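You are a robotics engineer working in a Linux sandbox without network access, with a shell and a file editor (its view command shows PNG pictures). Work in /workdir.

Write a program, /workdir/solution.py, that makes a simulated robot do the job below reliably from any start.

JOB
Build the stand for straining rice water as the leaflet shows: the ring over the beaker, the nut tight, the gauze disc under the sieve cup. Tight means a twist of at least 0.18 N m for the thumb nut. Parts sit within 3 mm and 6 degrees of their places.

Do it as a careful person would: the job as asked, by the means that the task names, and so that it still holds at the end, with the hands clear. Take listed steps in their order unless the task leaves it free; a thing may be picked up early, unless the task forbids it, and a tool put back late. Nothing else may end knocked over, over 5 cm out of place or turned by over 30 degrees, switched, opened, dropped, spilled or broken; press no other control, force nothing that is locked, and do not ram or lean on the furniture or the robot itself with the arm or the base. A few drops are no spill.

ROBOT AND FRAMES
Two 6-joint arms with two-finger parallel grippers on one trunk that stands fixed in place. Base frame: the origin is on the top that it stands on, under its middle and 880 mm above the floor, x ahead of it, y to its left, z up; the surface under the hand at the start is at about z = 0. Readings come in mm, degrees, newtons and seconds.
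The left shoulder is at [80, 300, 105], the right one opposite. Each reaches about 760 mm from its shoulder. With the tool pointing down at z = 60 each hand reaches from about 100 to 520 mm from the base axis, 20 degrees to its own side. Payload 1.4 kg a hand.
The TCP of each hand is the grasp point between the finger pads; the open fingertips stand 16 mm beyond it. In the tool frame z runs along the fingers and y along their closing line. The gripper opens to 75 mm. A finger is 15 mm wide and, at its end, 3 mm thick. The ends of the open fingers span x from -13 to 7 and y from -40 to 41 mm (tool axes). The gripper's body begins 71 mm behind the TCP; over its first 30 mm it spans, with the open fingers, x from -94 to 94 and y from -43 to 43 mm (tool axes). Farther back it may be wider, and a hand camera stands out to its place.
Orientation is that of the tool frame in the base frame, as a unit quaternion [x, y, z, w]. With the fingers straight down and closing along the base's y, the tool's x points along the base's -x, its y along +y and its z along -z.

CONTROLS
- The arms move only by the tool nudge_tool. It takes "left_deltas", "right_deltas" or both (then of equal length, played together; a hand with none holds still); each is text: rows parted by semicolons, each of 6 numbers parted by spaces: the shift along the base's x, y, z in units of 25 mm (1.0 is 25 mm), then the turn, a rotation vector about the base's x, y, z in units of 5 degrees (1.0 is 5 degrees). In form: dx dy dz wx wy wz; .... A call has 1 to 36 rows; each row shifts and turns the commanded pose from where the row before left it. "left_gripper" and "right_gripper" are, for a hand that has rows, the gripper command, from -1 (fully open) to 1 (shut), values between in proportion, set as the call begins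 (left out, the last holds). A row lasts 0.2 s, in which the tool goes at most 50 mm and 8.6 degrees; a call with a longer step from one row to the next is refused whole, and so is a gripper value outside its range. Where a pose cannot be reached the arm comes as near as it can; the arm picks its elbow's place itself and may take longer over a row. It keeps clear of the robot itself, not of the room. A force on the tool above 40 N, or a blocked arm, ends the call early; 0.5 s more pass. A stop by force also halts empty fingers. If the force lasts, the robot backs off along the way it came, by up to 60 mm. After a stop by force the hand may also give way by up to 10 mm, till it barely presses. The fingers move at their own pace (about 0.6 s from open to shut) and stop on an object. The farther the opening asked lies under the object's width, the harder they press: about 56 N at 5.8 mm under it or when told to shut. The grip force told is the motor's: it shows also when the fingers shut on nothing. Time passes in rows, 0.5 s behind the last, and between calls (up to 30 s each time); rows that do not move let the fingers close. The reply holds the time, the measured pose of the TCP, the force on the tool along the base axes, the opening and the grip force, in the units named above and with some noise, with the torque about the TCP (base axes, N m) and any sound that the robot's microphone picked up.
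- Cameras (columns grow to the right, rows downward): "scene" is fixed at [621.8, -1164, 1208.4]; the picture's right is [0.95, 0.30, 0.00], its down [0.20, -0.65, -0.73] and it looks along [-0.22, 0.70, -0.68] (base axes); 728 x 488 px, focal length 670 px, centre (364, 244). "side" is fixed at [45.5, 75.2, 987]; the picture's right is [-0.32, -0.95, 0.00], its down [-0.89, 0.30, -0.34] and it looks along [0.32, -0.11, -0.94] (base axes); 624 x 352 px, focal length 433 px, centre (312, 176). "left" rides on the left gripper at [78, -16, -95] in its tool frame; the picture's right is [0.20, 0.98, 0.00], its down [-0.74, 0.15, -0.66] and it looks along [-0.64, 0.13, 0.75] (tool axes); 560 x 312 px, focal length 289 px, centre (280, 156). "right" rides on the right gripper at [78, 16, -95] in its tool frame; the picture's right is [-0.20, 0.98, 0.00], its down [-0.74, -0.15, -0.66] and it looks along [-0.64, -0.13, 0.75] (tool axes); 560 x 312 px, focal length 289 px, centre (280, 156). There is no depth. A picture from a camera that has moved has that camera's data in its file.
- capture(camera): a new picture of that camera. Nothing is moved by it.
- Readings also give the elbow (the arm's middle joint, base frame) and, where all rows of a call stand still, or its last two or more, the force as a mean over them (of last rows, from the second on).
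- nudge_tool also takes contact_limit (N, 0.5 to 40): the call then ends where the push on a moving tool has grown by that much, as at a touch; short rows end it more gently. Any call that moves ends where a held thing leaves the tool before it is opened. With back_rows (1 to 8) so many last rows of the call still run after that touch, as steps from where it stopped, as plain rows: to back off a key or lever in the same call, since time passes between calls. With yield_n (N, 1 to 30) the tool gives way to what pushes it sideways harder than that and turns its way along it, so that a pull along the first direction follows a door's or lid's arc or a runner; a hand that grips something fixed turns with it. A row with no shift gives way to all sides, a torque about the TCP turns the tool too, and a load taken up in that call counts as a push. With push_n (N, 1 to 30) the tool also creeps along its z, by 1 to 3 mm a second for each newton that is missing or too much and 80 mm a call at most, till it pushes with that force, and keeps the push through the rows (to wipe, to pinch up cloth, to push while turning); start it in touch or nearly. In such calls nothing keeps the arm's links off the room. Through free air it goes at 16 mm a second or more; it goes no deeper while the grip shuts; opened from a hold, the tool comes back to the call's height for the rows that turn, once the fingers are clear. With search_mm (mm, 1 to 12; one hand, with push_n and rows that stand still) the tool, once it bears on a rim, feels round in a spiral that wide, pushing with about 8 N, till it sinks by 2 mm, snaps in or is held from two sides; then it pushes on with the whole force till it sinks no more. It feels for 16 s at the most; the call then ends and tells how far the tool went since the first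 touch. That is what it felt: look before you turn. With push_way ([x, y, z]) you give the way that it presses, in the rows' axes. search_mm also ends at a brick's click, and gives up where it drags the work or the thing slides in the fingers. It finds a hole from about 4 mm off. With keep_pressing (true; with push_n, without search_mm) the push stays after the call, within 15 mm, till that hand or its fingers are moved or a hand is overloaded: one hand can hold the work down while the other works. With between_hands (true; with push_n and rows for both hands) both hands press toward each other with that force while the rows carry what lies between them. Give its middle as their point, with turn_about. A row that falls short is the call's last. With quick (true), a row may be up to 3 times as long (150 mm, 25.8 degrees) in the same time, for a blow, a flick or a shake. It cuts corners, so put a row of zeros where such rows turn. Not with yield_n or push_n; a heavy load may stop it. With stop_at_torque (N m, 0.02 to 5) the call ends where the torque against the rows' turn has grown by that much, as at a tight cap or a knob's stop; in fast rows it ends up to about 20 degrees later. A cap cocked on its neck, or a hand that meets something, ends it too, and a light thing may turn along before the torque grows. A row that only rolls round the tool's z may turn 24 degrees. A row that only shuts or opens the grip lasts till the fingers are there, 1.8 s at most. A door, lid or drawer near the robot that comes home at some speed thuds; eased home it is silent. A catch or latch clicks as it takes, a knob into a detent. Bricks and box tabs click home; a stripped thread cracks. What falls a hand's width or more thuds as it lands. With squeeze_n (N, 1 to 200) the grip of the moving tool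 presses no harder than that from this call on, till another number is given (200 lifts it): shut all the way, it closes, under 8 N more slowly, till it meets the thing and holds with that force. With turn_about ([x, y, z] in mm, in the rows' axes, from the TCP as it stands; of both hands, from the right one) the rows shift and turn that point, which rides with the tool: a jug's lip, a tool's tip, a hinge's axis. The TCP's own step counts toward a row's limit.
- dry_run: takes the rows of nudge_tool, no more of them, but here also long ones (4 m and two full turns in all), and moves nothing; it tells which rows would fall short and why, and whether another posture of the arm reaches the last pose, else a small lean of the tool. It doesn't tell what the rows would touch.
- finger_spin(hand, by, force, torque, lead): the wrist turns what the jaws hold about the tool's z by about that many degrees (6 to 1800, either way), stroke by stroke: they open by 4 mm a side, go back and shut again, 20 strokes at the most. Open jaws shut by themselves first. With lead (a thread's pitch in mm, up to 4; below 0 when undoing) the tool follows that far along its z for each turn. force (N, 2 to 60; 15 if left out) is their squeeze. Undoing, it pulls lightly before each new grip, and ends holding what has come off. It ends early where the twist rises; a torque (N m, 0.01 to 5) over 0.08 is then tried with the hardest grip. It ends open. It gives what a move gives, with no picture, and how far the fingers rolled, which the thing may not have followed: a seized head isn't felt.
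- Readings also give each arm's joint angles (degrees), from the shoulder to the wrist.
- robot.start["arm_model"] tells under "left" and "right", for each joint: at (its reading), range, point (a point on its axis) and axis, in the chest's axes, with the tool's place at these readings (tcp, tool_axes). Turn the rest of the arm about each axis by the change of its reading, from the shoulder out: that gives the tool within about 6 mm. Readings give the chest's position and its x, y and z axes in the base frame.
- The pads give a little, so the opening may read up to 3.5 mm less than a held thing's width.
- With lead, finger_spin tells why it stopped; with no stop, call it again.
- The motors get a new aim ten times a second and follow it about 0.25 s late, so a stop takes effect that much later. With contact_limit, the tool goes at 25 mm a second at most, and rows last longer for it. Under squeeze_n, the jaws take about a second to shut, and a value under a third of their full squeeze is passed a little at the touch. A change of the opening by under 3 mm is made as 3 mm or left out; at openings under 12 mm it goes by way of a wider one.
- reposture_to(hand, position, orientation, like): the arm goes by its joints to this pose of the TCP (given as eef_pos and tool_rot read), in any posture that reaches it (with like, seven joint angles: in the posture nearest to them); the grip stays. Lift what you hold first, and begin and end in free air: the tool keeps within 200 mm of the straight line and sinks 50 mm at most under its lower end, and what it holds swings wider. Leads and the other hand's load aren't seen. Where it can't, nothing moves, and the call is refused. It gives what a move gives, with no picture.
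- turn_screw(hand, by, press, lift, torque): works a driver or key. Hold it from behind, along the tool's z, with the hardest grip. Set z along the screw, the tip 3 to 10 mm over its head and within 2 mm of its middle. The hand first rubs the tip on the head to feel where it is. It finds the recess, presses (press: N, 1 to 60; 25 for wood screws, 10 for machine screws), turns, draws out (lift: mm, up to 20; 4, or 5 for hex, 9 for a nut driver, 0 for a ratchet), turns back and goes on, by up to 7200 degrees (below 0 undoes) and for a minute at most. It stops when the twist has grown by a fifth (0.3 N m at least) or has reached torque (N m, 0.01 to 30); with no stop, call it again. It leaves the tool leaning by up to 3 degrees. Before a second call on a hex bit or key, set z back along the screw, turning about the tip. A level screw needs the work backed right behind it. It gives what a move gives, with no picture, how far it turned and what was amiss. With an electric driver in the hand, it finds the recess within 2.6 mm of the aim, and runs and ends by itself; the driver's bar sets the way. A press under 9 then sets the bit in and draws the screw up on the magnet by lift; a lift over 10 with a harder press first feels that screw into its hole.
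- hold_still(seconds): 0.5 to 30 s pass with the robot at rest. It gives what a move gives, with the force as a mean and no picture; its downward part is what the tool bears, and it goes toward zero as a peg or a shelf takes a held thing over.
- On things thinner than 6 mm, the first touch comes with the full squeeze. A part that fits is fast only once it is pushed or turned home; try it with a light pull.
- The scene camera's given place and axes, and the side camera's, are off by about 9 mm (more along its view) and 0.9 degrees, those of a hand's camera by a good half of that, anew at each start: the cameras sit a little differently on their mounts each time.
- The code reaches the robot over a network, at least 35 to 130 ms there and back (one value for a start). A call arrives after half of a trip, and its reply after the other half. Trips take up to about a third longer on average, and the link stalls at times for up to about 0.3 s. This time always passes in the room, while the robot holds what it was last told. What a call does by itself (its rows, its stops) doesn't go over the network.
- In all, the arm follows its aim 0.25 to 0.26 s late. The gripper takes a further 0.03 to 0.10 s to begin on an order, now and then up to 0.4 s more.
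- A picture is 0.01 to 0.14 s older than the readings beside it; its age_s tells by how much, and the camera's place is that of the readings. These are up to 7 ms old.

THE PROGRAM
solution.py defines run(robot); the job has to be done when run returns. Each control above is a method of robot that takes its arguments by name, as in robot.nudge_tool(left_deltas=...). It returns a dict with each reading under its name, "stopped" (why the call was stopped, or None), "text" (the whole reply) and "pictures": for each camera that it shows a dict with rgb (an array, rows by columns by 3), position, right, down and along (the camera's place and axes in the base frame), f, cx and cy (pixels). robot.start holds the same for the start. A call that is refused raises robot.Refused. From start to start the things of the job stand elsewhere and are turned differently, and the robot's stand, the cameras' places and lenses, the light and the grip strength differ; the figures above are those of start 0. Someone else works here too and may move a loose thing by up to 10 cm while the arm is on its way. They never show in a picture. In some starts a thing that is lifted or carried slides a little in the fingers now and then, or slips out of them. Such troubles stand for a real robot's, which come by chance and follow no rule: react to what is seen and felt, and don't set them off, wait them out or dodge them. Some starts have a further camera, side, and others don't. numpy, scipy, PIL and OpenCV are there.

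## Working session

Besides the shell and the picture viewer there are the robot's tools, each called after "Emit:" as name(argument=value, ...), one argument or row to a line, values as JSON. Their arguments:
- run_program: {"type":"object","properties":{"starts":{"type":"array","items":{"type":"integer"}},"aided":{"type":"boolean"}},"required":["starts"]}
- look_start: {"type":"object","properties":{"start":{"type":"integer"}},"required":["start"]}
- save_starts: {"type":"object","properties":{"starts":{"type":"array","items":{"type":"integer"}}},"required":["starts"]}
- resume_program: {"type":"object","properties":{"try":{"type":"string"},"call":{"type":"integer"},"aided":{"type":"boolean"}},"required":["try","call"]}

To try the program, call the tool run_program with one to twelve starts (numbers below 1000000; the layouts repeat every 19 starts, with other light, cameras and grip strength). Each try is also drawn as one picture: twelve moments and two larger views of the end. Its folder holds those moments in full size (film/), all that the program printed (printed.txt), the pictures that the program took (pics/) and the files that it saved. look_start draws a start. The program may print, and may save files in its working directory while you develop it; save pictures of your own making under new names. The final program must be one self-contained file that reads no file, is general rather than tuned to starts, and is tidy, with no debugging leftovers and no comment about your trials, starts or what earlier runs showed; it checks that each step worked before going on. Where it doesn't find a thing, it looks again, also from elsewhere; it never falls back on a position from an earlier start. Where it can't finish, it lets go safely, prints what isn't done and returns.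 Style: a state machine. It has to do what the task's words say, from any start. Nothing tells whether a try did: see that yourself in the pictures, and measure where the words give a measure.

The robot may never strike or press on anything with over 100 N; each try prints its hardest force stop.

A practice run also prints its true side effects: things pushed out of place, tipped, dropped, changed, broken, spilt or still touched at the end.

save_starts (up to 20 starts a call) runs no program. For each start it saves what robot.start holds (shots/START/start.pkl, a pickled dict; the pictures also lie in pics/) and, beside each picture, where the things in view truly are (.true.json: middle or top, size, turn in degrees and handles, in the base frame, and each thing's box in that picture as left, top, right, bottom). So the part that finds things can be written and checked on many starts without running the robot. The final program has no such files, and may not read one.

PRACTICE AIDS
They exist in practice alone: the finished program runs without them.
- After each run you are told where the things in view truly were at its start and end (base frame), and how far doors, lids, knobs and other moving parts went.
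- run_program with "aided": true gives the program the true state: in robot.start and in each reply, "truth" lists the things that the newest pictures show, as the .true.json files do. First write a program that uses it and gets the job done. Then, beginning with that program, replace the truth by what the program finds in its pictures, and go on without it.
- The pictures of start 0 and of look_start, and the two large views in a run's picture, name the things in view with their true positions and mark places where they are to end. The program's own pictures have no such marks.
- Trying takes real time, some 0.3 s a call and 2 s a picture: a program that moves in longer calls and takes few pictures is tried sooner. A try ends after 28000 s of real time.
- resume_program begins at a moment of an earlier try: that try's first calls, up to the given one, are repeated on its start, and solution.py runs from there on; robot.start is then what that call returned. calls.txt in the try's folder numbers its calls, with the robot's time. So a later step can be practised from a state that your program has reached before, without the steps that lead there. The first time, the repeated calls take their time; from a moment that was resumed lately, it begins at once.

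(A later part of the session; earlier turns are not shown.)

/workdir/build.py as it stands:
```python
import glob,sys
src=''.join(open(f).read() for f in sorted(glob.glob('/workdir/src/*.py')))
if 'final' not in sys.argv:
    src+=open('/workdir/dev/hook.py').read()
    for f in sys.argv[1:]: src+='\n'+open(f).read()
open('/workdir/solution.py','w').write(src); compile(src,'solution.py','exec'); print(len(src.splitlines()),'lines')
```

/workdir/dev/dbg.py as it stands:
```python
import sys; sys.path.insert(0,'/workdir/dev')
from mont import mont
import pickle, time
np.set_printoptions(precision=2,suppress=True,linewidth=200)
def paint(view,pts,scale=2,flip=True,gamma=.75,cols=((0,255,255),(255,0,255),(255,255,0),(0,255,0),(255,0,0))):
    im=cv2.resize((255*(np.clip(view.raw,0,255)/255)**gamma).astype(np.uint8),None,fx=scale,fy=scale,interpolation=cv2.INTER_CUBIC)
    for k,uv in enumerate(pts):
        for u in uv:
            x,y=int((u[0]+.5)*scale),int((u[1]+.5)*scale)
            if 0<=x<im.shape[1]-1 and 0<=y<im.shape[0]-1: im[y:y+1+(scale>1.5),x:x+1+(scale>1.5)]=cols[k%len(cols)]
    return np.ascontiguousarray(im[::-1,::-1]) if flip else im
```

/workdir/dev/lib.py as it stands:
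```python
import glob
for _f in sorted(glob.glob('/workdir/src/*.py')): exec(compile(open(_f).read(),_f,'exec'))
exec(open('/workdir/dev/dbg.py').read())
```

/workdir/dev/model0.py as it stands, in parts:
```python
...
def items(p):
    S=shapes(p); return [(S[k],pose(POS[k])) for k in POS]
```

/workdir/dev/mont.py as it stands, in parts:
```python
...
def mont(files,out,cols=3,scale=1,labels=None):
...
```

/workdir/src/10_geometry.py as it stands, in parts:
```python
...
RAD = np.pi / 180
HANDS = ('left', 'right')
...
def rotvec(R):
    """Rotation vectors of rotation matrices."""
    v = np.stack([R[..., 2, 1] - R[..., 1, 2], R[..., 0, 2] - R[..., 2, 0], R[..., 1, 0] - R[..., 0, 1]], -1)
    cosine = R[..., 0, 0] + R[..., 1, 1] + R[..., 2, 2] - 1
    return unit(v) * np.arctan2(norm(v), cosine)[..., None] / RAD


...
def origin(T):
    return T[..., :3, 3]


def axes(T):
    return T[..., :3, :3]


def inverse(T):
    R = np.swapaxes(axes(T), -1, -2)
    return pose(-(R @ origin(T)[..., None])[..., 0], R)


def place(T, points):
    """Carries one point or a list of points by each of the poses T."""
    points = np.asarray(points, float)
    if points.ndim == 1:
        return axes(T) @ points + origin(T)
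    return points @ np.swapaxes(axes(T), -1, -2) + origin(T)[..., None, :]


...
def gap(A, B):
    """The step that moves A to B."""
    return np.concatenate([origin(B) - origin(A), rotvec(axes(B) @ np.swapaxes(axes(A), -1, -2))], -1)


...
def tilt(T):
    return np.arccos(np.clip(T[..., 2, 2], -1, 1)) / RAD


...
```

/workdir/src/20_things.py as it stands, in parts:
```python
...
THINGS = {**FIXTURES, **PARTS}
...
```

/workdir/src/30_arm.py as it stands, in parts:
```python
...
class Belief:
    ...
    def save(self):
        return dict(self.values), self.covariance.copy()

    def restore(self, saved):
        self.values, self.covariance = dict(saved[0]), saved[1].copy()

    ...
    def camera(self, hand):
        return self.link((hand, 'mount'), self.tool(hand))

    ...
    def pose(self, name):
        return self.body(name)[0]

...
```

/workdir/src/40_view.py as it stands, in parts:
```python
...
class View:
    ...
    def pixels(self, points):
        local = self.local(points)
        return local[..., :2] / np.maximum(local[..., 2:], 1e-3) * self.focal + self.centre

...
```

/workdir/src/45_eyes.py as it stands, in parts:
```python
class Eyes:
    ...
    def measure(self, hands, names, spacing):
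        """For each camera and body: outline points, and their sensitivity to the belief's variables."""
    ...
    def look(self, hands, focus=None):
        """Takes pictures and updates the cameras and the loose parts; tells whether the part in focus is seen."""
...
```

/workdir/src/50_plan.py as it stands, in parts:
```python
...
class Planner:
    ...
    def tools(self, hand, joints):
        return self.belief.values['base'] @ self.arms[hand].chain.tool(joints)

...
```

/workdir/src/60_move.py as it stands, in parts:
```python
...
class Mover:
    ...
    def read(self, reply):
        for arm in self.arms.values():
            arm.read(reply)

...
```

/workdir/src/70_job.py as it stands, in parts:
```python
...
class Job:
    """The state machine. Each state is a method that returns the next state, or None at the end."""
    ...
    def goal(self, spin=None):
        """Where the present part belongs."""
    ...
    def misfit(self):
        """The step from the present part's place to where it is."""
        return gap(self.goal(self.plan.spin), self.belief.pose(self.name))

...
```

View /workdir/v/a.png

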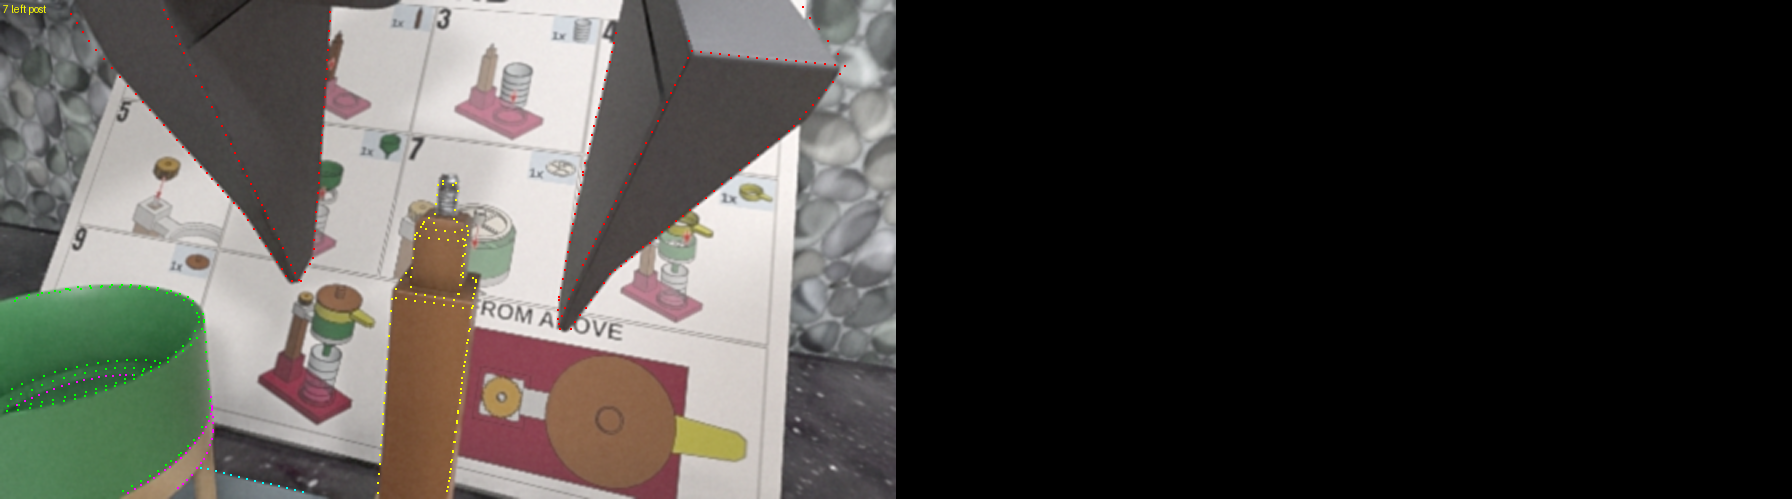

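```bash
cd /workdir && cat > dev/hook.py <<'E'


# ======================= development hook (not part of the final program)
import pickle, time, traceback, copy
np.set_printoptions(precision=1, suppress=True, linewidth=220)
LOG = open('log.txt', 'w')
TRUTH, SNAPS, JOB, RATES = {}, [], [], []
TNAME = {'post': 'square post', 'cone': 'filter cone', 'lid': 'sieve lid', 'nut': 'thumb nut', 'disc': 'gauze disc', 'ring': 'ring arm', 'cup': 'sieve cup', 'beaker': 'measuring beaker', 'foot': 'stand foot'}
class Recorder:
    def __init__(self, robot):
        self.robot, self.start, self.Refused, self.calls, self.shots = robot, robot.start, robot.Refused, [], 0
        self.calls.append(('start', {}, robot.start)); self.truth(robot.start)
    def truth(self, r):
        t = r.get('truth')
        if t:
            for x in (t['things'] if isinstance(t, dict) else t): TRUTH[x['name']] = dict(x, call=len(self.calls))
    def __getattr__(self, name):
        def call(**kw):
            try: r = getattr(self.robot, name)(**kw)
            except self.Refused as e:
                self.calls.append((name, kw, str(e))); say('REFUSED', name, str(e)[:200]); raise
            slim = dict(r); slim['pictures'] = {k: {a: b for a, b in v.items() if a != 'rgb'} for k, v in (r.get('pictures') or {}).items()}
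            self.shots += len(slim['pictures']); self.truth(r)
            self.calls.append((name, kw, slim))
            if r.get('stopped'): say('STOPPED', r['stopped'])
            for line in r.get('text', '').splitlines():
                if 'sound' in line or 'heard' in line: say('SOUND', line)
            return r
        return call
def say(*a):
    print('%3d' % (len(JOB[0].robot.calls) - 1), *a, file=LOG); LOG.flush()
def wrap_method(cls, name, after, before=None):
    if not hasattr(cls, name): return
    old = getattr(cls, name)
    def new(self, *a, **k):
        if before: before(self, *a, **k)
        n = len(JOB[0].robot.calls); out = old(self, *a, **k); after(self, out, len(JOB[0].robot.calls) - n, *a, **k); return out
    new.__name__ = name; setattr(cls, name, new)
def p6(T): return np.r_[origin(T), rotvec(axes(T))]
def state_hook(name):
    old = getattr(Job, name)
    def new(self):
        say('==', name, self.todo[:1], 't=%s' % next((c[2]['t'] for c in self.robot.calls[::-1] if isinstance(c[2], dict) and 't' in c[2]), 0)); return old(self)
    new.__name__ = name; setattr(Job, name, new)
for _n in 'survey choose seek approach grasp lift carry align insert release check recover screw tighten finish set_down review give_up inspect withdraw prove'.split():
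    if hasattr(Job, _n): state_hook(_n)
def versus(name):
    t, b = TRUTH.get(TNAME.get(name)), TRUTH.get('strainer parts board'); j = JOB[0]
    if not t or not b or name not in j.belief or t['call'] < len(j.robot.calls) - 3: return ''
    T = j.belief.pose(name); c = np.array(t['centre']) - np.array(b['centre']) * [1, 1, 0]
    return 'TRUE %s t%s y%s err %s t%.0f' % (c, t['tilt'], t['yaw'], place(T, THINGS[name].mesh.centre) - c, tilt(T))
def snap(self, hands, focus=None, *a, **k):
    j = JOB[0]; b = self.belief
    SNAPS.append(dict(call=len(j.robot.calls), shot=j.robot.shots, hands=list(hands), focus=focus, args=(a, k), saved=b.save(), holders=dict(b.holders), seen_at=dict(b.seen_at),
                      arms={h: {k: copy.copy(v) for k, v in vars(a).items() if k != 'chain'} for h, a in self.arms.items()},
                      eyes={k: copy.copy(v) for k, v in vars(self).items() if k not in ('robot', 'arms', 'belief', 'views')}))
def after_look(self, out, n, hands, focus=None, *a, **k):
    j = JOB[0]; s = ''; SNAPS[-1]['after'] = self.belief.save(); SNAPS[-1]['truth'] = copy.deepcopy(TRUTH)
    if focus and focus in self.belief:
        if focus in self.belief.holders and j.plan and j.todo and focus == j.name:
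            s = 'misfit %s slip %s' % (j.misfit(), gap(inverse(j.plan.hold), self.belief.values[focus]))
        else: s = 'at %s' % p6(self.belief.pose(focus))
    say('look', ''.join(h[0] for h in hands), focus, out, s, versus(focus), '|', ' '.join(RATES)); RATES.clear()
wrap_method(Eyes, 'look', after_look, snap)
def after_fit(self, out, n, hands, names, *a, **k): RATES.append('%s=%.2f' % (names[0][:4] if len(names) == 1 else 'fix', out))
wrap_method(Eyes, 'fit', after_fit)
def after_rate(self, out, n, hands, name, *a, **k): RATES[-1] += '(%.1f)' % out
wrap_method(Eyes, 'rate', after_rate)
def after_search(self, out, n, hands, name, *a, **k):
    say('search', name, out, p6(self.belief.pose(name)) if name in self.belief else '', versus(name), '|', ' '.join(RATES[-6:])); RATES.clear()
wrap_method(Eyes, 'search', after_search)
def after_trim(self, out, n, hand, goal, key, tol, *a, **k):
    T = self.belief.pose(hand); say('trim', out, n, np.r_[place(T, key) - place(goal, key), gap(goal, T)[3:]])
wrap_method(Mover, 'trim', after_trim)
def after_line(self, out, n, hand, goal, *a, **k): say('line', hand[0], 'off', gap(goal, self.belief.pose(hand)), 'F', self.arms[hand].wrench[:3], 'w', self.arms[hand].width)
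wrap_method(Mover, 'line', after_line)
def after_push(self, out, n, hand, *a, **k):
    j = JOB[0]; say('dip/press', a[1:], j.misfit() if j.name in self.belief else '')
wrap_method(Mover, 'dip', after_push); wrap_method(Mover, 'press', after_push)
def after_jaws(self, out, n, hand, *a, **k): say('jaws', hand[0], a, self.arms[hand].width)
wrap_method(Mover, 'jaws', after_jaws)
def after_grasps(self, out, n, *a, **k):
    say('grasps', len(out), [(p.hand, round(float(tilt(p.hold @ pose(R=np.diag([-1, 1, -1.]))))), round(float(np.arctan2(p.hold[1, 2], p.hold[0, 2]) / RAD)), round(float(p.spin))) for p in out[:3]])
wrap_method(Planner, 'grasps', after_grasps)
def after_route(self, out, n, hand, goal, *a, **k): say('route', hand[0], len(out), 'to', origin(self.tools(hand, goal)).round(), goal.round())
wrap_method(Planner, 'route', after_route)
def run(robot):
    rec = Recorder(robot); job = Job(rec); JOB[:] = [job]; t0 = time.process_time()
    try:
        if 'setup' in globals(): setup(job)
        job.run()
    except Exception:
        print(traceback.format_exc()[-1200:])
    finally:
        print('calls', len(rec.calls), 'pictures', rec.shots, 'cpu %.0f' % (time.process_time() - t0))
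        pickle.dump((rec.calls, SNAPS), open('calls.pkl', 'wb')); LOG.close()
E
cat > dev/show.py <<'E'
"""show.py RUN [redo] [zoom=name] CALL...: overlays of the looks that ended at these calls; redo runs the look anew with the present code"""
import sys,os
exec(open('/workdir/dev/lib.py').read())
from PIL import Image
def find(run):
    return run if os.path.isdir(run) else sorted(glob.glob('/workdir/runs/*%s*'%run))[-1]
class Rec:
    def __init__(s,run):
        s.run=find(run); s.calls,s.snaps=pickle.load(open(s.run+'/calls.pkl','rb')); s.start=s.calls[0][2]
        s.pics=sorted([f for f in glob.glob(s.run+'/pics/*.png') if '/000_' not in f],key=lambda f:int(os.path.basename(f).split('_')[0]))
    def capture(s,camera):
        r=dict(s.calls[s.i][2]); r['pictures']={camera:dict(r['pictures'][camera],rgb=np.array(Image.open(s.pics[s.k]).convert('RGB')))}; s.i+=1; s.k+=1
        return r
    def at(s,call):
        return min(s.snaps,key=lambda n:abs(n['call']+len(n['hands'])-1-call))
    def job(s,n,redo=False):
        j=Job(s); s.i,s.k=n['call'],n['shot']
        for h in HANDS: vars(j.arms[h]).update(n['arms'][h])
        vars(j.eyes).update({k:__import__('copy').deepcopy(v) for k,v in n['eyes'].items()}); j.belief.holders=dict(n['holders']); j.belief.seen_at=dict(n['seen_at']); j.belief.restore(n['saved'])
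        if redo: j.out=j.eyes.look(n['hands'],n['focus'],*n['args'][0],**n['args'][1])
        else:
            for h in n['hands']: j.eyes.capture(h)
            j.belief.restore(n.get('after',n['saved']))
        return j
def overlay(j,h,zoom=None,size=420,dots=True):
    names=[n for n in THINGS if n in j.belief]+list(HANDS); v=j.eyes.views[h]
    pts=[t[1][0] for t in j.eyes.measure([h],names,4 if zoom is None else 3)] if dots else []
    if zoom is None: return paint(v,pts,1.25)
    v.pose=j.belief.camera(h)[0]; px=v.pixels(place(j.belief.pose(zoom),THINGS[zoom].mesh.corners)); px=np.clip(px,0,v.size)
    c=(px.min(0)+px.max(0))/2; r=max(np.ptp(px,axis=0).max()/2+14,36); k=size/(2*r)
    im=cv2.warpAffine((255*(np.clip(v.raw,0,255)/255)**.75).astype(np.uint8),np.array([[k,0,-(c[0]-r)*k],[0,k,-(c[1]-r)*k]]),(size,size),flags=cv2.INTER_CUBIC)
    cols=((0,255,255),(255,0,255),(255,255,0),(0,255,0),(255,0,0))
    for i,uv in enumerate(pts):
        for x,y in ((uv-c+r)*k).astype(int):
            if 0<=x<size-1 and 0<=y<size-1: im[y:y+2,x:x+2]=cols[i%5]
    return np.ascontiguousarray(im[::-1,::-1])
if __name__=='__main__':
    A=sys.argv[1:]; R=Rec(A[0]); zoom=next((a[5:] for a in A if a.startswith('zoom=')),None); ims,labs=[],[]
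    for c in [a for a in A[1:] if a.rstrip('lr').isdigit()]:
        n=R.at(int(c.rstrip('lr'))); j=R.job(n,'redo' in A)
        for h in n['hands']:
            if c[-1] in 'lr' and c[-1]!=h[0]: continue
            ims.append(overlay(j,h,zoom,dots='plain' not in A)); labs.append('%s %s %s'%(c,h,n['focus']))
    mont(ims,'/workdir/v/a.png',min(len(ims),4 if zoom else 2),1,labs)
E
python3 build.py
```

```text
1604 lines
```

Emit:
run_program(
  starts=[25],
  aided=true,
)

```text
start 25: the program ran to its end; ended at 282 s after 180 calls; force stops 0; side effects: ss board is still touched; ss nut is still touched; picture: runs/012_start25/film.png
truly, at the start (base frame, mm): square post middle [503.0, 35.0, 91.0], turned -90.0 degrees; measuring beaker middle [260.0, 138.0, 55.0], turned 158.0 degrees; ring arm middle [285.0, -5.0, 30.0], turned -90.0 degrees; filter cone middle [490.0, 150.0, 60.0], turned -90.0 degrees; gauze disc middle [386.0, 133.0, 21.0], turned -54.0 degrees; sieve cup middle [415.0, -157.0, 29.0], turned 0.0 degrees; sieve lid middle [285.0, -157.0, 28.0], turned -90.0 degrees; thumb nut middle [524.0, -59.0, 20.0], turned -45.0 degrees; saucepan middle [353.0, -321.0, 42.0], turned -175.0 degrees; kitchen scale middle [290.0, 315.0, 9.0], turned -88.0 degrees; kitchen scale tare button middle [206.0, 257.0, 19.0], slid to -0.0 (shut 0.0, open 2.0); plastic jar middle [455.0, 488.0, 309.0], turned -90.0 degrees; steel bowl middle [325.0, -565.0, 26.0], turned -90.0 degrees; stand foot middle [405.0, -5.0, 40.0], turned -90.0 degrees; strainer parts board middle [385.0, -5.0, 35.0], turned -90.0 degrees; strainer leaflet middle [664.0, 85.0, 133.0], turned -92.0 degrees
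truly, at the end (base frame, mm): square post middle [405.0, 41.0, 105.0], turned -90.0 degrees; measuring beaker middle [404.0, -34.0, 69.0], turned 160.0 degrees; ring arm middle [405.0, -10.0, 162.0], turned -90.0 degrees; filter cone middle [490.0, 150.0, 60.0], turned -90.0 degrees; gauze disc middle [386.0, 133.0, 21.0], turned -54.0 degrees; sieve cup middle [415.0, -157.0, 29.0], turned 0.0 degrees; sieve lid middle [285.0, -157.0, 28.0], turned -90.0 degrees; thumb nut middle [517.0, -58.0, 20.0], turned -45.0 degrees; stand foot middle [405.0, -5.0, 40.0], turned -90.0 degrees; strainer parts board middle [385.0, -5.0, 35.0], turned -90.0 degrees; kitchen scale tare button middle [206.0, 257.0, 19.0], slid to -0.0 (shut 0.0, open 2.0); kitchen scale middle [290.0, 315.0, 9.0], turned -88.0 degrees; strainer leaflet middle [664.0, 85.0, 133.0], turned -92.0 degrees; saucepan middle [353.0, -321.0, 42.0], turned -175.0 degrees; plastic jar middle [455.0, 488.0, 309.0], turned -90.0 degrees
truly, parts that move: kitchen scale tare button slides from 0 (shut) to 2 (open) mm: -0 at the start, -0 to -0 on the way, -0 at the end
post True [-0.   0.2  0.3 -0.   0.   0.1]
beaker True [-0.4 -1.1  0.6 -0.  -0.5 -1.1]
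ring True [ 0.2 -0.3 -0.1  1.9  0.  -0.3]
nut: the right arm stopped: stopped in row 1 (right hand): the held thing left the tool; the commanded pose is now the measured one
calls 181 pictures 48 cpu 30
```

```bash
cd /workdir && cut -c1-230 runs/012_start25/log.txt | sed 's/  */ /g'
```

```text
 0 == survey ['post'] t=0.0
 4 search post True [118. 40.1 12. -0. 0. 0. ] TRUE [118. 40. 91.] t0 y-90.0 err [0.1 0.1 0. ] t0 | post=0.10(0.3) post=0.17(0.5) post=0.13(0.4) post=0.13(0.4) post=0.14(0.4) post=0.15(0.5)
 4 search beaker True [-124.9 143.1 12. -0.1 -0.1 -1.4] TRUE [-125. 143. 55.] t0 y158.0 err [ 0.1 0.2 -0.5] t0 | beak=0.34(1.7) beak=0.13(0.4) beak=0.09(0.3) beak=0.13(0.5) beak=0.07(0.2)
 4 search ring True [-100. 49.8 19.8 0.1 -0.1 0. ] TRUE [-100. 0. 30.] t0 y-90.0 err [ 0. 0.3 -0.3] t0 | ring=0.41(1.4) ring=0.09(0.3) ring=0.12(0.4) ring=0.26(0.9) ring=0.28(0.9) ring=0.09(0.3)
 4 search nut True [140.2 -53.8 12.1 0. 0. -0.1] TRUE [139. -54. 20.] t0 y-45.0 err [1.2 0.2 0.1] t0 | nut=0.41(1.4) nut=0.50(1.7) nut=0.34(1.1) nut=0.45(1.5) nut=0.40(1.3) nut=0.37(1.2)
 4 search cone True [105. 155.4 14. -0.2 0.1 0.1] TRUE [105. 155. 60.] t0 y-90.0 err [0.1 0.5 0. ] t0 | cone=0.67(2.0) cone=0.09(0.3) cone=0.00(0.0) cone=0.09(0.3) cone=0.00(0.0)
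 4 search disc True [ 1.3 138.4 12. -0. 0. -0.1] TRUE [ 1. 138. 21.] t0 y-54.0 err [ 0.3 0.4 -0. ] t0 | disc=0.63(2.1) disc=0.19(0.6)
 4 search cup True [ 8.5 -152.2 11.8 -0. -0. 0.2] TRUE [ 30. -152. 29.] t0 y0.0 err [ 0.7 -0.1 -0.2] t0 | cup=0.56(1.7) cup=0.60(1.8) cup=0.57(1.7) cup=0.65(2.0) cup=0.54(1.6)
 4 search lid True [ -99.9 -152.4 11.9 -0.2 -0.1 -0.2] TRUE [-100. -152. 28.] t0 y-90.0 err [ 0. -0.4 -0.6] t0 | lid=0.62(1.9) lid=0.16(0.5)
 4 == choose ['post'] t=2.5
 4 grasps 8 [('left', 30, 0, 0), ('left', 35, 0, 0), ('left', 40, 0, 0)]
 4 == approach ['post'] t=2.5
 4 route r 2 to [-153. -296. 200.] [ -2. -27. 107. 81. 83. -21.]
 5 route l 3 to [106. 40. 155.] [ 34. 44. 38. 72. 106. 30.]
 7 look l post True at [118.5 39.8 12.2 -0.4 0.1 0.2] TRUE [118. 40. 91.] t0 y-90.0 err [0.6 0.4 0.2] t0 | fix=0.50 post=0.47(1.4)
 7 == grasp ['post'] t=21.7
 8 jaws l (56,) 56.1
 9 line l off [-0.4 0.1 -4.9 0.6 0.4 -0.1] F [ 3.4 -3.7 1.8] w 56.1
 15 trim False 6 [-2.1 1.7 -7. 0. -0.1 -0.2]
 16 look l post True at [118.6 39.7 12. -0.3 -0.1 0. ] TRUE [118. 40. 91.] t0 y-90.0 err [ 0.5 0.2 -0. ] t0 | fix=0.71 post=0.49(1.5)
 17 line l off [ 0.4 0.6 1.2 -0.3 -0. -0.1] F [-4.4 2.5 -2. ] w 56.1
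 20 trim True 3 [ 0.2 0.3 0.8 -0.4 0.2 -0.1]
 21 jaws l (0, 45) 21.2
 21 == lift ['post'] t=39.3
 22 line l off [ 0.5 0.7 -0. -0.3 0.4 0.1] F [-3.8 2.1 -1.8] w 21.2
 23 look l post True misfit [99.3 -5.8 26.2 -1.1 0.1 0.1] slip [ 0.3 0.4 1.1 -0. -0.2 -0. ] TRUE [118. 41. 131.] t1 y-90.0 err [1.5 0.6 0.2] t1 | fix=0.36 post=0.48(1.4)
 23 == carry ['post'] t=41.7
 23 route l 3 to [ 20. 46. 189.] [ 41. 25. 61. 71. 109. 36.]
 24 route r 2 to [ 7. -94. 150.] [ 23. 15. 83. 66. 58. -62.]
 25 == align ['post'] t=50.3
 27 look rl post True misfit [-5.6 2. 53.9 0.8 1.2 -0. ] slip [ 0.6 0.3 0.8 -0.1 -0.4 -0. ] TRUE [ 16. 46. 159.] t2 y-90.0 err [ 0. 0.9 -0.2] t1 | fix=0.63 fix=0.65 post=0.50(1.5) beak=0.47(2.4) nut=0.52(1.7) cone=0.61(1.
 28 line l off [-0.6 0.3 -3.5 0.3 0.8 -0. ] F [ 2. -2.9 0.5] w 21.2
 38 trim False 10 [ 0. 0.5 -0. -0.4 0.2 1.5]
 40 look rl post True misfit [ 0.2 0.9 46.3 -0.3 0.1 1.7] slip [ 0.7 0.3 0.7 -0.2 -0.4 -0.1] TRUE [ 20. 47. 151.] t0 y-88.0 err [0.3 0.4 0.3] t0 | fix=0.63 fix=0.67 post=0.47(1.4) beak=0.45(2.3) nut=0.59(2.0) cone=0.60(1.8)
 50 trim False 10 [-1.1 1.8 -2.8 -0.6 -0.1 1.2]
 52 look rl post True misfit [-1. 1.2 43.4 -0.6 -0. 1.2] slip [ 0.6 0.3 0.5 -0.2 -0.3 -0.2] TRUE [ 19. 47. 148.] t1 y-89.0 err [-0.1 1. 0.4] t1 | fix=0.63 fix=0.69 post=0.49(1.5) beak=0.44(2.2) nut=0.60(2.0) cone=0.62(1.
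 56 trim True 4 [-0.2 0.2 -1.3 -0.8 -0.3 0.5]
 58 look rl post True misfit [ 0.2 0.2 45. -0.8 -0.3 0.5] slip [ 0.5 0.3 0.4 -0.2 -0.3 -0.2] TRUE [ 20. 47. 149.] t1 y-90.0 err [-0.2 0.3 1. ] t1 | fix=0.64 fix=0.69 post=0.50(1.5) beak=0.46(2.3) nut=0.60(2.0) cone=0.62(1.
 58 == insert ['post'] t=82.7
 59 dip/press (np.float64(6.00379182358472),) [-0.2 0.4 33. 0.1 0.8 0.5]
 60 line l off [ 0.6 0. -3.5 0.3 0.2 0.1] F [ 3.6 -2.5 1.2] w 21.2
 61 line l off [ 0. -0.3 -0.4 0.2 0.1 -0.1] F [ 2.2 -1. 1.2] w 21.2
 63 dip/press (8,) [ 0.4 1. 0.7 0.4 0. -0.1]
 65 look rl post True misfit [ 0. 0.2 0.4 0.5 -0.1 -0. ] slip [ 0.5 0.2 0.2 -0.2 -0.4 -0.3] TRUE [ 20. 46. 105.] t0 y-90.0 err [-0. -0.5 0.4] t0 | fix=0.64 fix=0.69 post=0.45(1.4) beak=0.44(2.2) nut=0.57(1.9) cone=0.63(1.
 65 == release ['post'] t=91.8
 66 jaws l (38,) 38.2
 67 line l off [-0.7 -0.1 -2.3 0.6 0.4 -0.2] F [ 0.6 0.6 -1.3] w 38.2
 68 jaws l (75,) 75.0
 68 == check ['post'] t=96.7
 70 look rl post True at [20. 46.2 26.3 -0. 0. 0.1] TRUE [ 20. 46. 105.] t0 y-90.0 err [-0. 0.2 0.3] t0 | fix=0.63 fix=0.72 post=0.47(1.4) beak=0.45(2.2) nut=0.57(1.9) cone=0.64(1.9)
 70 route l 4 to [-160. 306. 200.] [ -2. -27. 107. 81. 83. -21.]
 71 route r 2 to [-149. -294. 200.] [ -2. -27. 107. 81. 83. -21.]
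 72 == choose ['beaker'] t=110.5
 72 grasps 8 [('right', 25, 60, 0), ('right', 25, 45, 0), ('left', 25, -45, -15)]
 72 == approach ['beaker'] t=110.5
 72 route r 3 to [-131. 133. 121.] [66. 31. 66. 58. 94. 8.]
 74 search beaker True [-71. 114.7 12.3 0.1 -0.1 -0.4] TRUE [-71. 115. 55.] t0 y160.0 err [-0.1 -0.3 -0.2] t0 | beak=0.01(0.0) beak=0.57(2.9) beak=0.27(1.3) beak=0.19(0.9) beak=0.24(1.2) beak=0.18(0.9)
 74 search disc False [ 1.2 138.3 12.1 -0. -0. 0. ] TRUE [ 1. 138. 21.] t0 y-54.0 err [0.2 0.3 0.1] t0 | cone=0.60(1.8) disc=0.20(0.0) disc=0.19(0.6) disc=0.18(0.6)
 74 look r beaker True at [-71. 114.7 12.3 0.1 -0.1 -0.4] TRUE [-71. 115. 55.] t0 y160.0 err [-0.1 -0.3 -0.2] t0 | 
 74 == choose ['beaker'] t=117.8
 74 grasps 8 [('right', 25, 45, 0), ('right', 25, 60, 0), ('left', 25, -60, 0)]
 74 == approach ['beaker'] t=117.8
 74 route r 3 to [-79. 107. 121.] [59. 32. 66. 58. 97. 14.]
 76 search disc True [184.5 -4.4 -0.2 0. 0.1 -0.4] TRUE [ 1. 138. 21.] t0 y-54.0 err [ 183.6 -142.4 -12.2] t0 | fix=0.60 beak=0.47(2.4) disc=0.27(0.6) disc=0.22(0.7) disc=0.35(1.2)
 76 look r beaker True at [-71.4 114.7 12.4 0.2 -0.3 -0.5] TRUE [-71. 115. 55.] t0 y160.0 err [-0.6 -0.4 -0.1] t0 | 
 76 == grasp ['beaker'] t=121.4
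 77 jaws r (75,) 75.0
 78 line r off [-0.9 -0.1 1.8 0.1 -0. 0.1] F [-0.3 1.7 1.4] w 75.0
 78 trim True 0 [-0.9 -0.1 1.8 0.1 -0. 0.1]
 79 look r beaker True at [-71.6 114.6 12.6 0.2 -0.3 -0.4] TRUE [-71. 115. 55.] t0 y160.0 err [-0.8 -0.5 0.1] t0 | fix=0.58 beak=0.51(2.6)
 80 line r off [-0.9 -0.3 1.6 -0. -0. -0.1] F [-0.4 -0.8 1.9] w 75.0
 81 trim True 1 [ 0.1 -0.9 0.8 -0.3 -0.3 -0.2]
 82 jaws r (0, 15) 55.0
 82 == lift ['beaker'] t=130.0
 83 line r off [ 2.2 -2.8 -0.6 -0.4 -0. -0.1] F [-2. -3.2 -1.5] w 55.0
 84 look r beaker True misfit [-89.8 139.5 16.6 0.3 0.1 -0.4] slip [-0.1 1.2 -0.1 -1. 0. 0.2] TRUE [-69. 111. 84.] t0 y160.0 err [-0.8 0.3 1.1] t0 | fix=0.56 beak=0.51(2.6)
 84 == carry ['beaker'] t=132.2
 84 route r 4 to [ 19. -29. 118.] [37. 22. 81. 52. 88. -6.]
 85 route l 2 to [-86. 66. 114.] [ 45. -7. 118. 34. 89. -1.]
 86 == align ['beaker'] t=143.7
 88 look lr beaker True misfit [-6.7 -5. 19. -1. 1.3 -0.2] slip [-0.2 1.1 0. -0.9 0. 0.1] TRUE [ 14. -32. 87.] t2 y160.0 err [ 0.2 -0.2 0.5] t2 | fix=0.46 fix=0.34 beak=0.46(2.3) nut=0.53(1.8) cone=0.55(1.7) cup=0.54(1
 89 line r off [ 0.1 0. 0.4 0.1 0.1 -0.1] F [-0.6 0.5 0.8] w 55.0
 89 trim True 0 [-0. 0.2 0.4 0.1 0.1 -0.1]
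 91 look lr beaker True misfit [ 0.6 0.5 12.4 0.2 0.1 -0.2] slip [-0.2 1.1 0.1 -0.9 0. 0.2] TRUE [ 21. -27. 80.] t0 y160.0 err [-0.4 -0.6 0.9] t0 | fix=0.45 fix=0.34 beak=0.45(2.3) nut=0.51(1.7) cone=0.56(1.7) cup=0.56(1
 91 == insert ['beaker'] t=146.0
 92 dip/press (np.float64(7.407467820792164),) [ 0.8 0.4 11.7 0.2 0.2 -0.1]
 93 line r off [ 2.4 0. 6.6 0.3 -0.4 -0.4] F [ 1.1 -2.1 8.3] w 55.0
 94 line r off [ 2.4 0.1 6.5 0.3 -0.4 -0.4] F [-1.1 -2.7 6.8] w 55.0
 96 dip/press (3,) [ 3.2 1. 5.7 0.6 -0.5 -0.5]
 98 look lr beaker True misfit [ 2.5 0.2 5.1 -0.1 0.3 -0.6] slip [ 0.6 1.1 -0.1 -0.9 1. 0.2] TRUE [ 23. -28. 73.] t1 y160.0 err [-0.3 0.2 0.6] t0 | fix=0.46 fix=0.35 beak=0.44(2.2) nut=0.51(1.7) cone=0.58(1.7) cup=0.55(1
100 dip/press (4.5, 2.5) [ 1.1 -0.2 3.3 0.1 0.8 -0.9]
102 look lr beaker True misfit [ 0.8 -1.2 3.4 -0.4 1.2 -1. ] slip [ 1.4 1.1 -0.5 -0.9 1.6 0.3] TRUE [ 22. -29. 72.] t2 y159.0 err [-0.3 0.1 -0.1] t1 | fix=0.46 fix=0.34 beak=0.44(2.2) nut=0.52(1.7) cone=0.57(1.7) cup=0.55(1
102 == release ['beaker'] t=160.6
103 jaws r (71,) 70.8
104 line r off [ 0. 1.3 -7.3 -0.6 0.6 0.1] F [ 0.9 -0.6 -1.1] w 71.2
105 jaws r (75,) 75.0
105 == check ['beaker'] t=165.0
107 search disc True [ 0.8 137.9 12.2 0. 0. 1.8] TRUE [ 1. 138. 21.] t0 y-54.0 err [-0.2 -0.1 0.2] t0 | beak=0.37(1.8) nut=0.53(1.8) cone=0.59(1.8) disc=0.21(0.7) disc=0.60(2.0) disc=0.31(1.0)
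107 look lr beaker True at [ 19.6 -29.1 26.6 -0. -0.5 -1.1] TRUE [ 19. -29. 69.] t0 y160.0 err [ 0.3 -0. 0.1] t0 | cup=0.55(1.7) lid=0.61(1.8)
107 route l 3 to [-160. 306. 200.] [ -2. -27. 107. 81. 83. -21.]
108 route r 4 to [-149. -294. 200.] [ -2. -27. 107. 81. 83. -21.]
109 == choose ['ring'] t=176.1
109 grasps 10 [('left', 35, 0, 0), ('left', 40, -90, 0), ('left', 40, 0, 0)]
109 == approach ['ring'] t=176.1
109 route l 2 to [-121. 50. 90.] [ 60. 0. 114. 46. 120. 54.]
111 look l ring True at [-100.8 49.9 20. -0.2 -0. -0.2] TRUE [-100. 1. 30.] t0 y-90.0 err [-1. -0.5 0.2] t0 | fix=0.58 ring=0.56(1.9) cone=0.57(1.7) disc=0.56(1.9) cup=0.55(1.7)
111 == grasp ['ring'] t=181.8
112 jaws l (48,) 48.1
113 line l off [ 0.7 -0.1 -0. 0.1 -0. 0.1] F [-0.7 -0.1 0.5] w 48.1
113 trim True 0 [ 0.7 -0.1 -0. 0.1 -0. 0.1]
114 search nut False [139.5 -53.9 12.3 0.4 0.1 1.2] TRUE [139. -54. 20.] t0 y-45.0 err [0.5 0. 0.3] t0 | nut=0.09(0.0) nut=0.07(0.2) nut=0.00(0.0) nut=0.07(0.2) nut=0.00(0.0) nut=0.06(0.2)
114 look l ring True at [-100.9 49.9 20.1 -0.1 -0. -0.1] TRUE [-100. 1. 30.] t0 y-90.0 err [-1. -0.5 0.2] t0 | disc=0.53(1.8) cup=0.53(1.6)
115 line l off [ 1.4 -0.4 -0.5 0. -0. -0.1] F [-0.8 -1.1 1.8] w 48.1
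117 trim True 2 [ 0.2 -0.1 -0.5 -0.2 0.4 0.1]
118 jaws l (0, 50) 27.1
118 == lift ['ring'] t=191.7
119 line l off [-1.3 3.2 -5.1 1. 0.9 0.2] F [ 0.9 -0.7 -3.2] w 27.1
120 search nut False [139.5 -53.9 12.3 0.4 0.1 1.2] TRUE [139. -54. 20.] t0 y-45.0 err [0.5 0. 0.3] t0 | nut=0.11(0.0) nut=0.08(0.3) nut=0.09(0.3) nut=0.07(0.2) nut=0.05(0.2) nut=0.08(0.3)
120 look l ring True misfit [-122.9 7.2 -108.3 0.9 0.9 -0.6] slip [-0.1 0.3 -0.5 -0.1 -0.4 0.2] TRUE [-102. 4. 54.] t1 y-90.0 err [-0.8 -0.2 0. ] t1 | disc=0.54(1.8) cup=0.58(1.8)
120 == carry ['ring'] t=193.9
120 route l 3 to [ 13. 46. 224.] [ 43. 22. 58. 73. 112. 37.]
121 route r 2 to [ 7. -105. 228.] [ 17. 14. 70. 79. 48. -66.]
122 == align ['ring'] t=205.2
124 look rl ring True misfit [-1. 2.7 42.2 0.6 0.4 -0. ] slip [-0.1 0.3 -0.7 -0.2 -0.4 0.1] TRUE [ 19. -1. 205.] t1 y-89.0 err [ 0.5 0.3 -0.2] t1 | fix=0.66 fix=0.42 ring=0.47(1.6) cone=0.60(1.8)
125 line l off [ 0.6 1.8 -8.3 1.2 1.4 0.1] F [ 2.5 -3.3 0.9] w 27.1
135 trim False 10 [-0.4 0.4 -8.6 -1. 0.4 1.2]
137 look rl ring True misfit [-1. 0.9 26.4 -1.1 0.4 1.4] slip [ 0. 0.3 -0.7 -0.2 -0.4 0. ] TRUE [ 21. -2. 191.] t1 y-88.0 err [-0.2 -0.2 -0.5] t1 | fix=0.68 fix=0.56 ring=0.50(1.7) cone=0.62(1.9)
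138 line l off [-1.7 0.7 -1.6 0.5 0.5 -0.2] F [ 2.3 -1.8 0.5] w 27.1
140 trim True 2 [-0.1 -0. -1. 0.4 -0.3 0.3]
142 look rl ring True misfit [-0.2 1.2 22. 0.5 -0.3 0.4] slip [-0. 0.3 -0.7 -0.2 -0.4 0.1] TRUE [ 20. -2. 185.] t1 y-89.0 err [ 0.5 -0.2 -0.2] t1 | fix=0.67 fix=0.57 ring=0.45(1.5) cone=0.62(1.9)
152 trim False 10 [-0.2 0.2 -1.3 0.1 -0.4 1.3]
154 look rl ring True misfit [-0.7 0.4 21.7 0.1 -0.4 1.4] slip [ 0. 0.3 -0.7 -0.3 -0.4 0. ] TRUE [ 21. -3. 185.] t0 y-88.0 err [-0.1 0.1 -0.2] t0 | fix=0.68 fix=0.58 ring=0.50(1.7) cone=0.64(1.9)
154 == insert ['ring'] t=237.9
155 dip/press (np.float64(5.70112640391369),) [-0.5 -0.8 15.5 0.7 0.2 1.3]
156 line l off [ 0.7 0.2 -1.7 0.2 0.3 0. ] F [ 1.6 -2.9 1.8] w 27.1
158 dip/press (6,) [-0.2 -0.1 -0.6 0.1 0.1 -0.1]
160 look rl ring True misfit [ 0.3 0.2 -0.4 0.1 -0. -0.1] slip [-0. 0.3 -0.7 -0.2 -0.4 0. ] TRUE [ 21. -3. 163.] t0 y-90.0 err [-0.4 -0.1 -0.3] t0 | fix=0.62 fix=0.61 ring=0.48(1.6) cone=0.64(1.9)
160 == release ['ring'] t=244.9
161 jaws l (44,) 44.1
162 line l off [ 0.1 -2.2 3.2 -0.4 -0.4 -0.2] F [-1.5 2.7 -1.2] w 44.1
163 jaws l (75,) 75.0
163 == check ['ring'] t=249.8
165 look rl ring True at [ 20.3 45.9 153. 1.9 0.1 0.1] TRUE [ 20. -5. 162.] t2 y-90.0 err [ 0.4 1.1 -0.6] t2 | fix=0.54 fix=0.54 ring=0.49(1.6) cone=0.63(1.9)
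165 route l 3 to [-159. 306. 200.] [ -2. -27. 107. 81. 83. -21.]
166 route r 2 to [-149. -294. 200.] [ -2. -27. 107. 81. 83. -21.]
167 == choose ['nut'] t=260.7
167 grasps 1 [('right', 30, 75, -30)]
167 == approach ['nut'] t=260.7
167 route r 3 to [135. -71. 74.] [ 21. 44. 56. 61. 66. -50.]
169 look r nut True at [139.2 -54. 12.4 0.4 0. 1.2] TRUE [139. -54. 20.] t0 y-45.0 err [ 0.2 -0.1 0.4] t0 | fix=0.49 nut=0.49(1.6)
169 == grasp ['nut'] t=266.9
170 jaws r (52,) 51.0
171 line r off [-1.4 -1.4 -1.4 -0.1 0.4 0. ] F [ 0.2 -0.9 1.2] w 51.0
171 trim True 0 [-1.5 -1.4 -1.4 -0.1 0.4 0. ]
172 look r nut True at [139.2 -54. 12.5 0.4 -0. 1.2] TRUE [139. -54. 20.] t0 y-45.0 err [ 0.2 -0. 0.5] t0 | fix=0.47 nut=0.38(1.3)
173 line r off [-1.7 -2.3 -0.3 -0.3 0.3 0. ] F [ 0.3 -0.3 1.5] w 51.0
178 trim True 5 [-0.6 -0.2 -1. 0.4 -0.5 0.1]
179 STOPPED stopped in row 1 (right hand): the held thing left the tool; the commanded pose is now the measured one
180 == recover ['nut'] t=281.9
```

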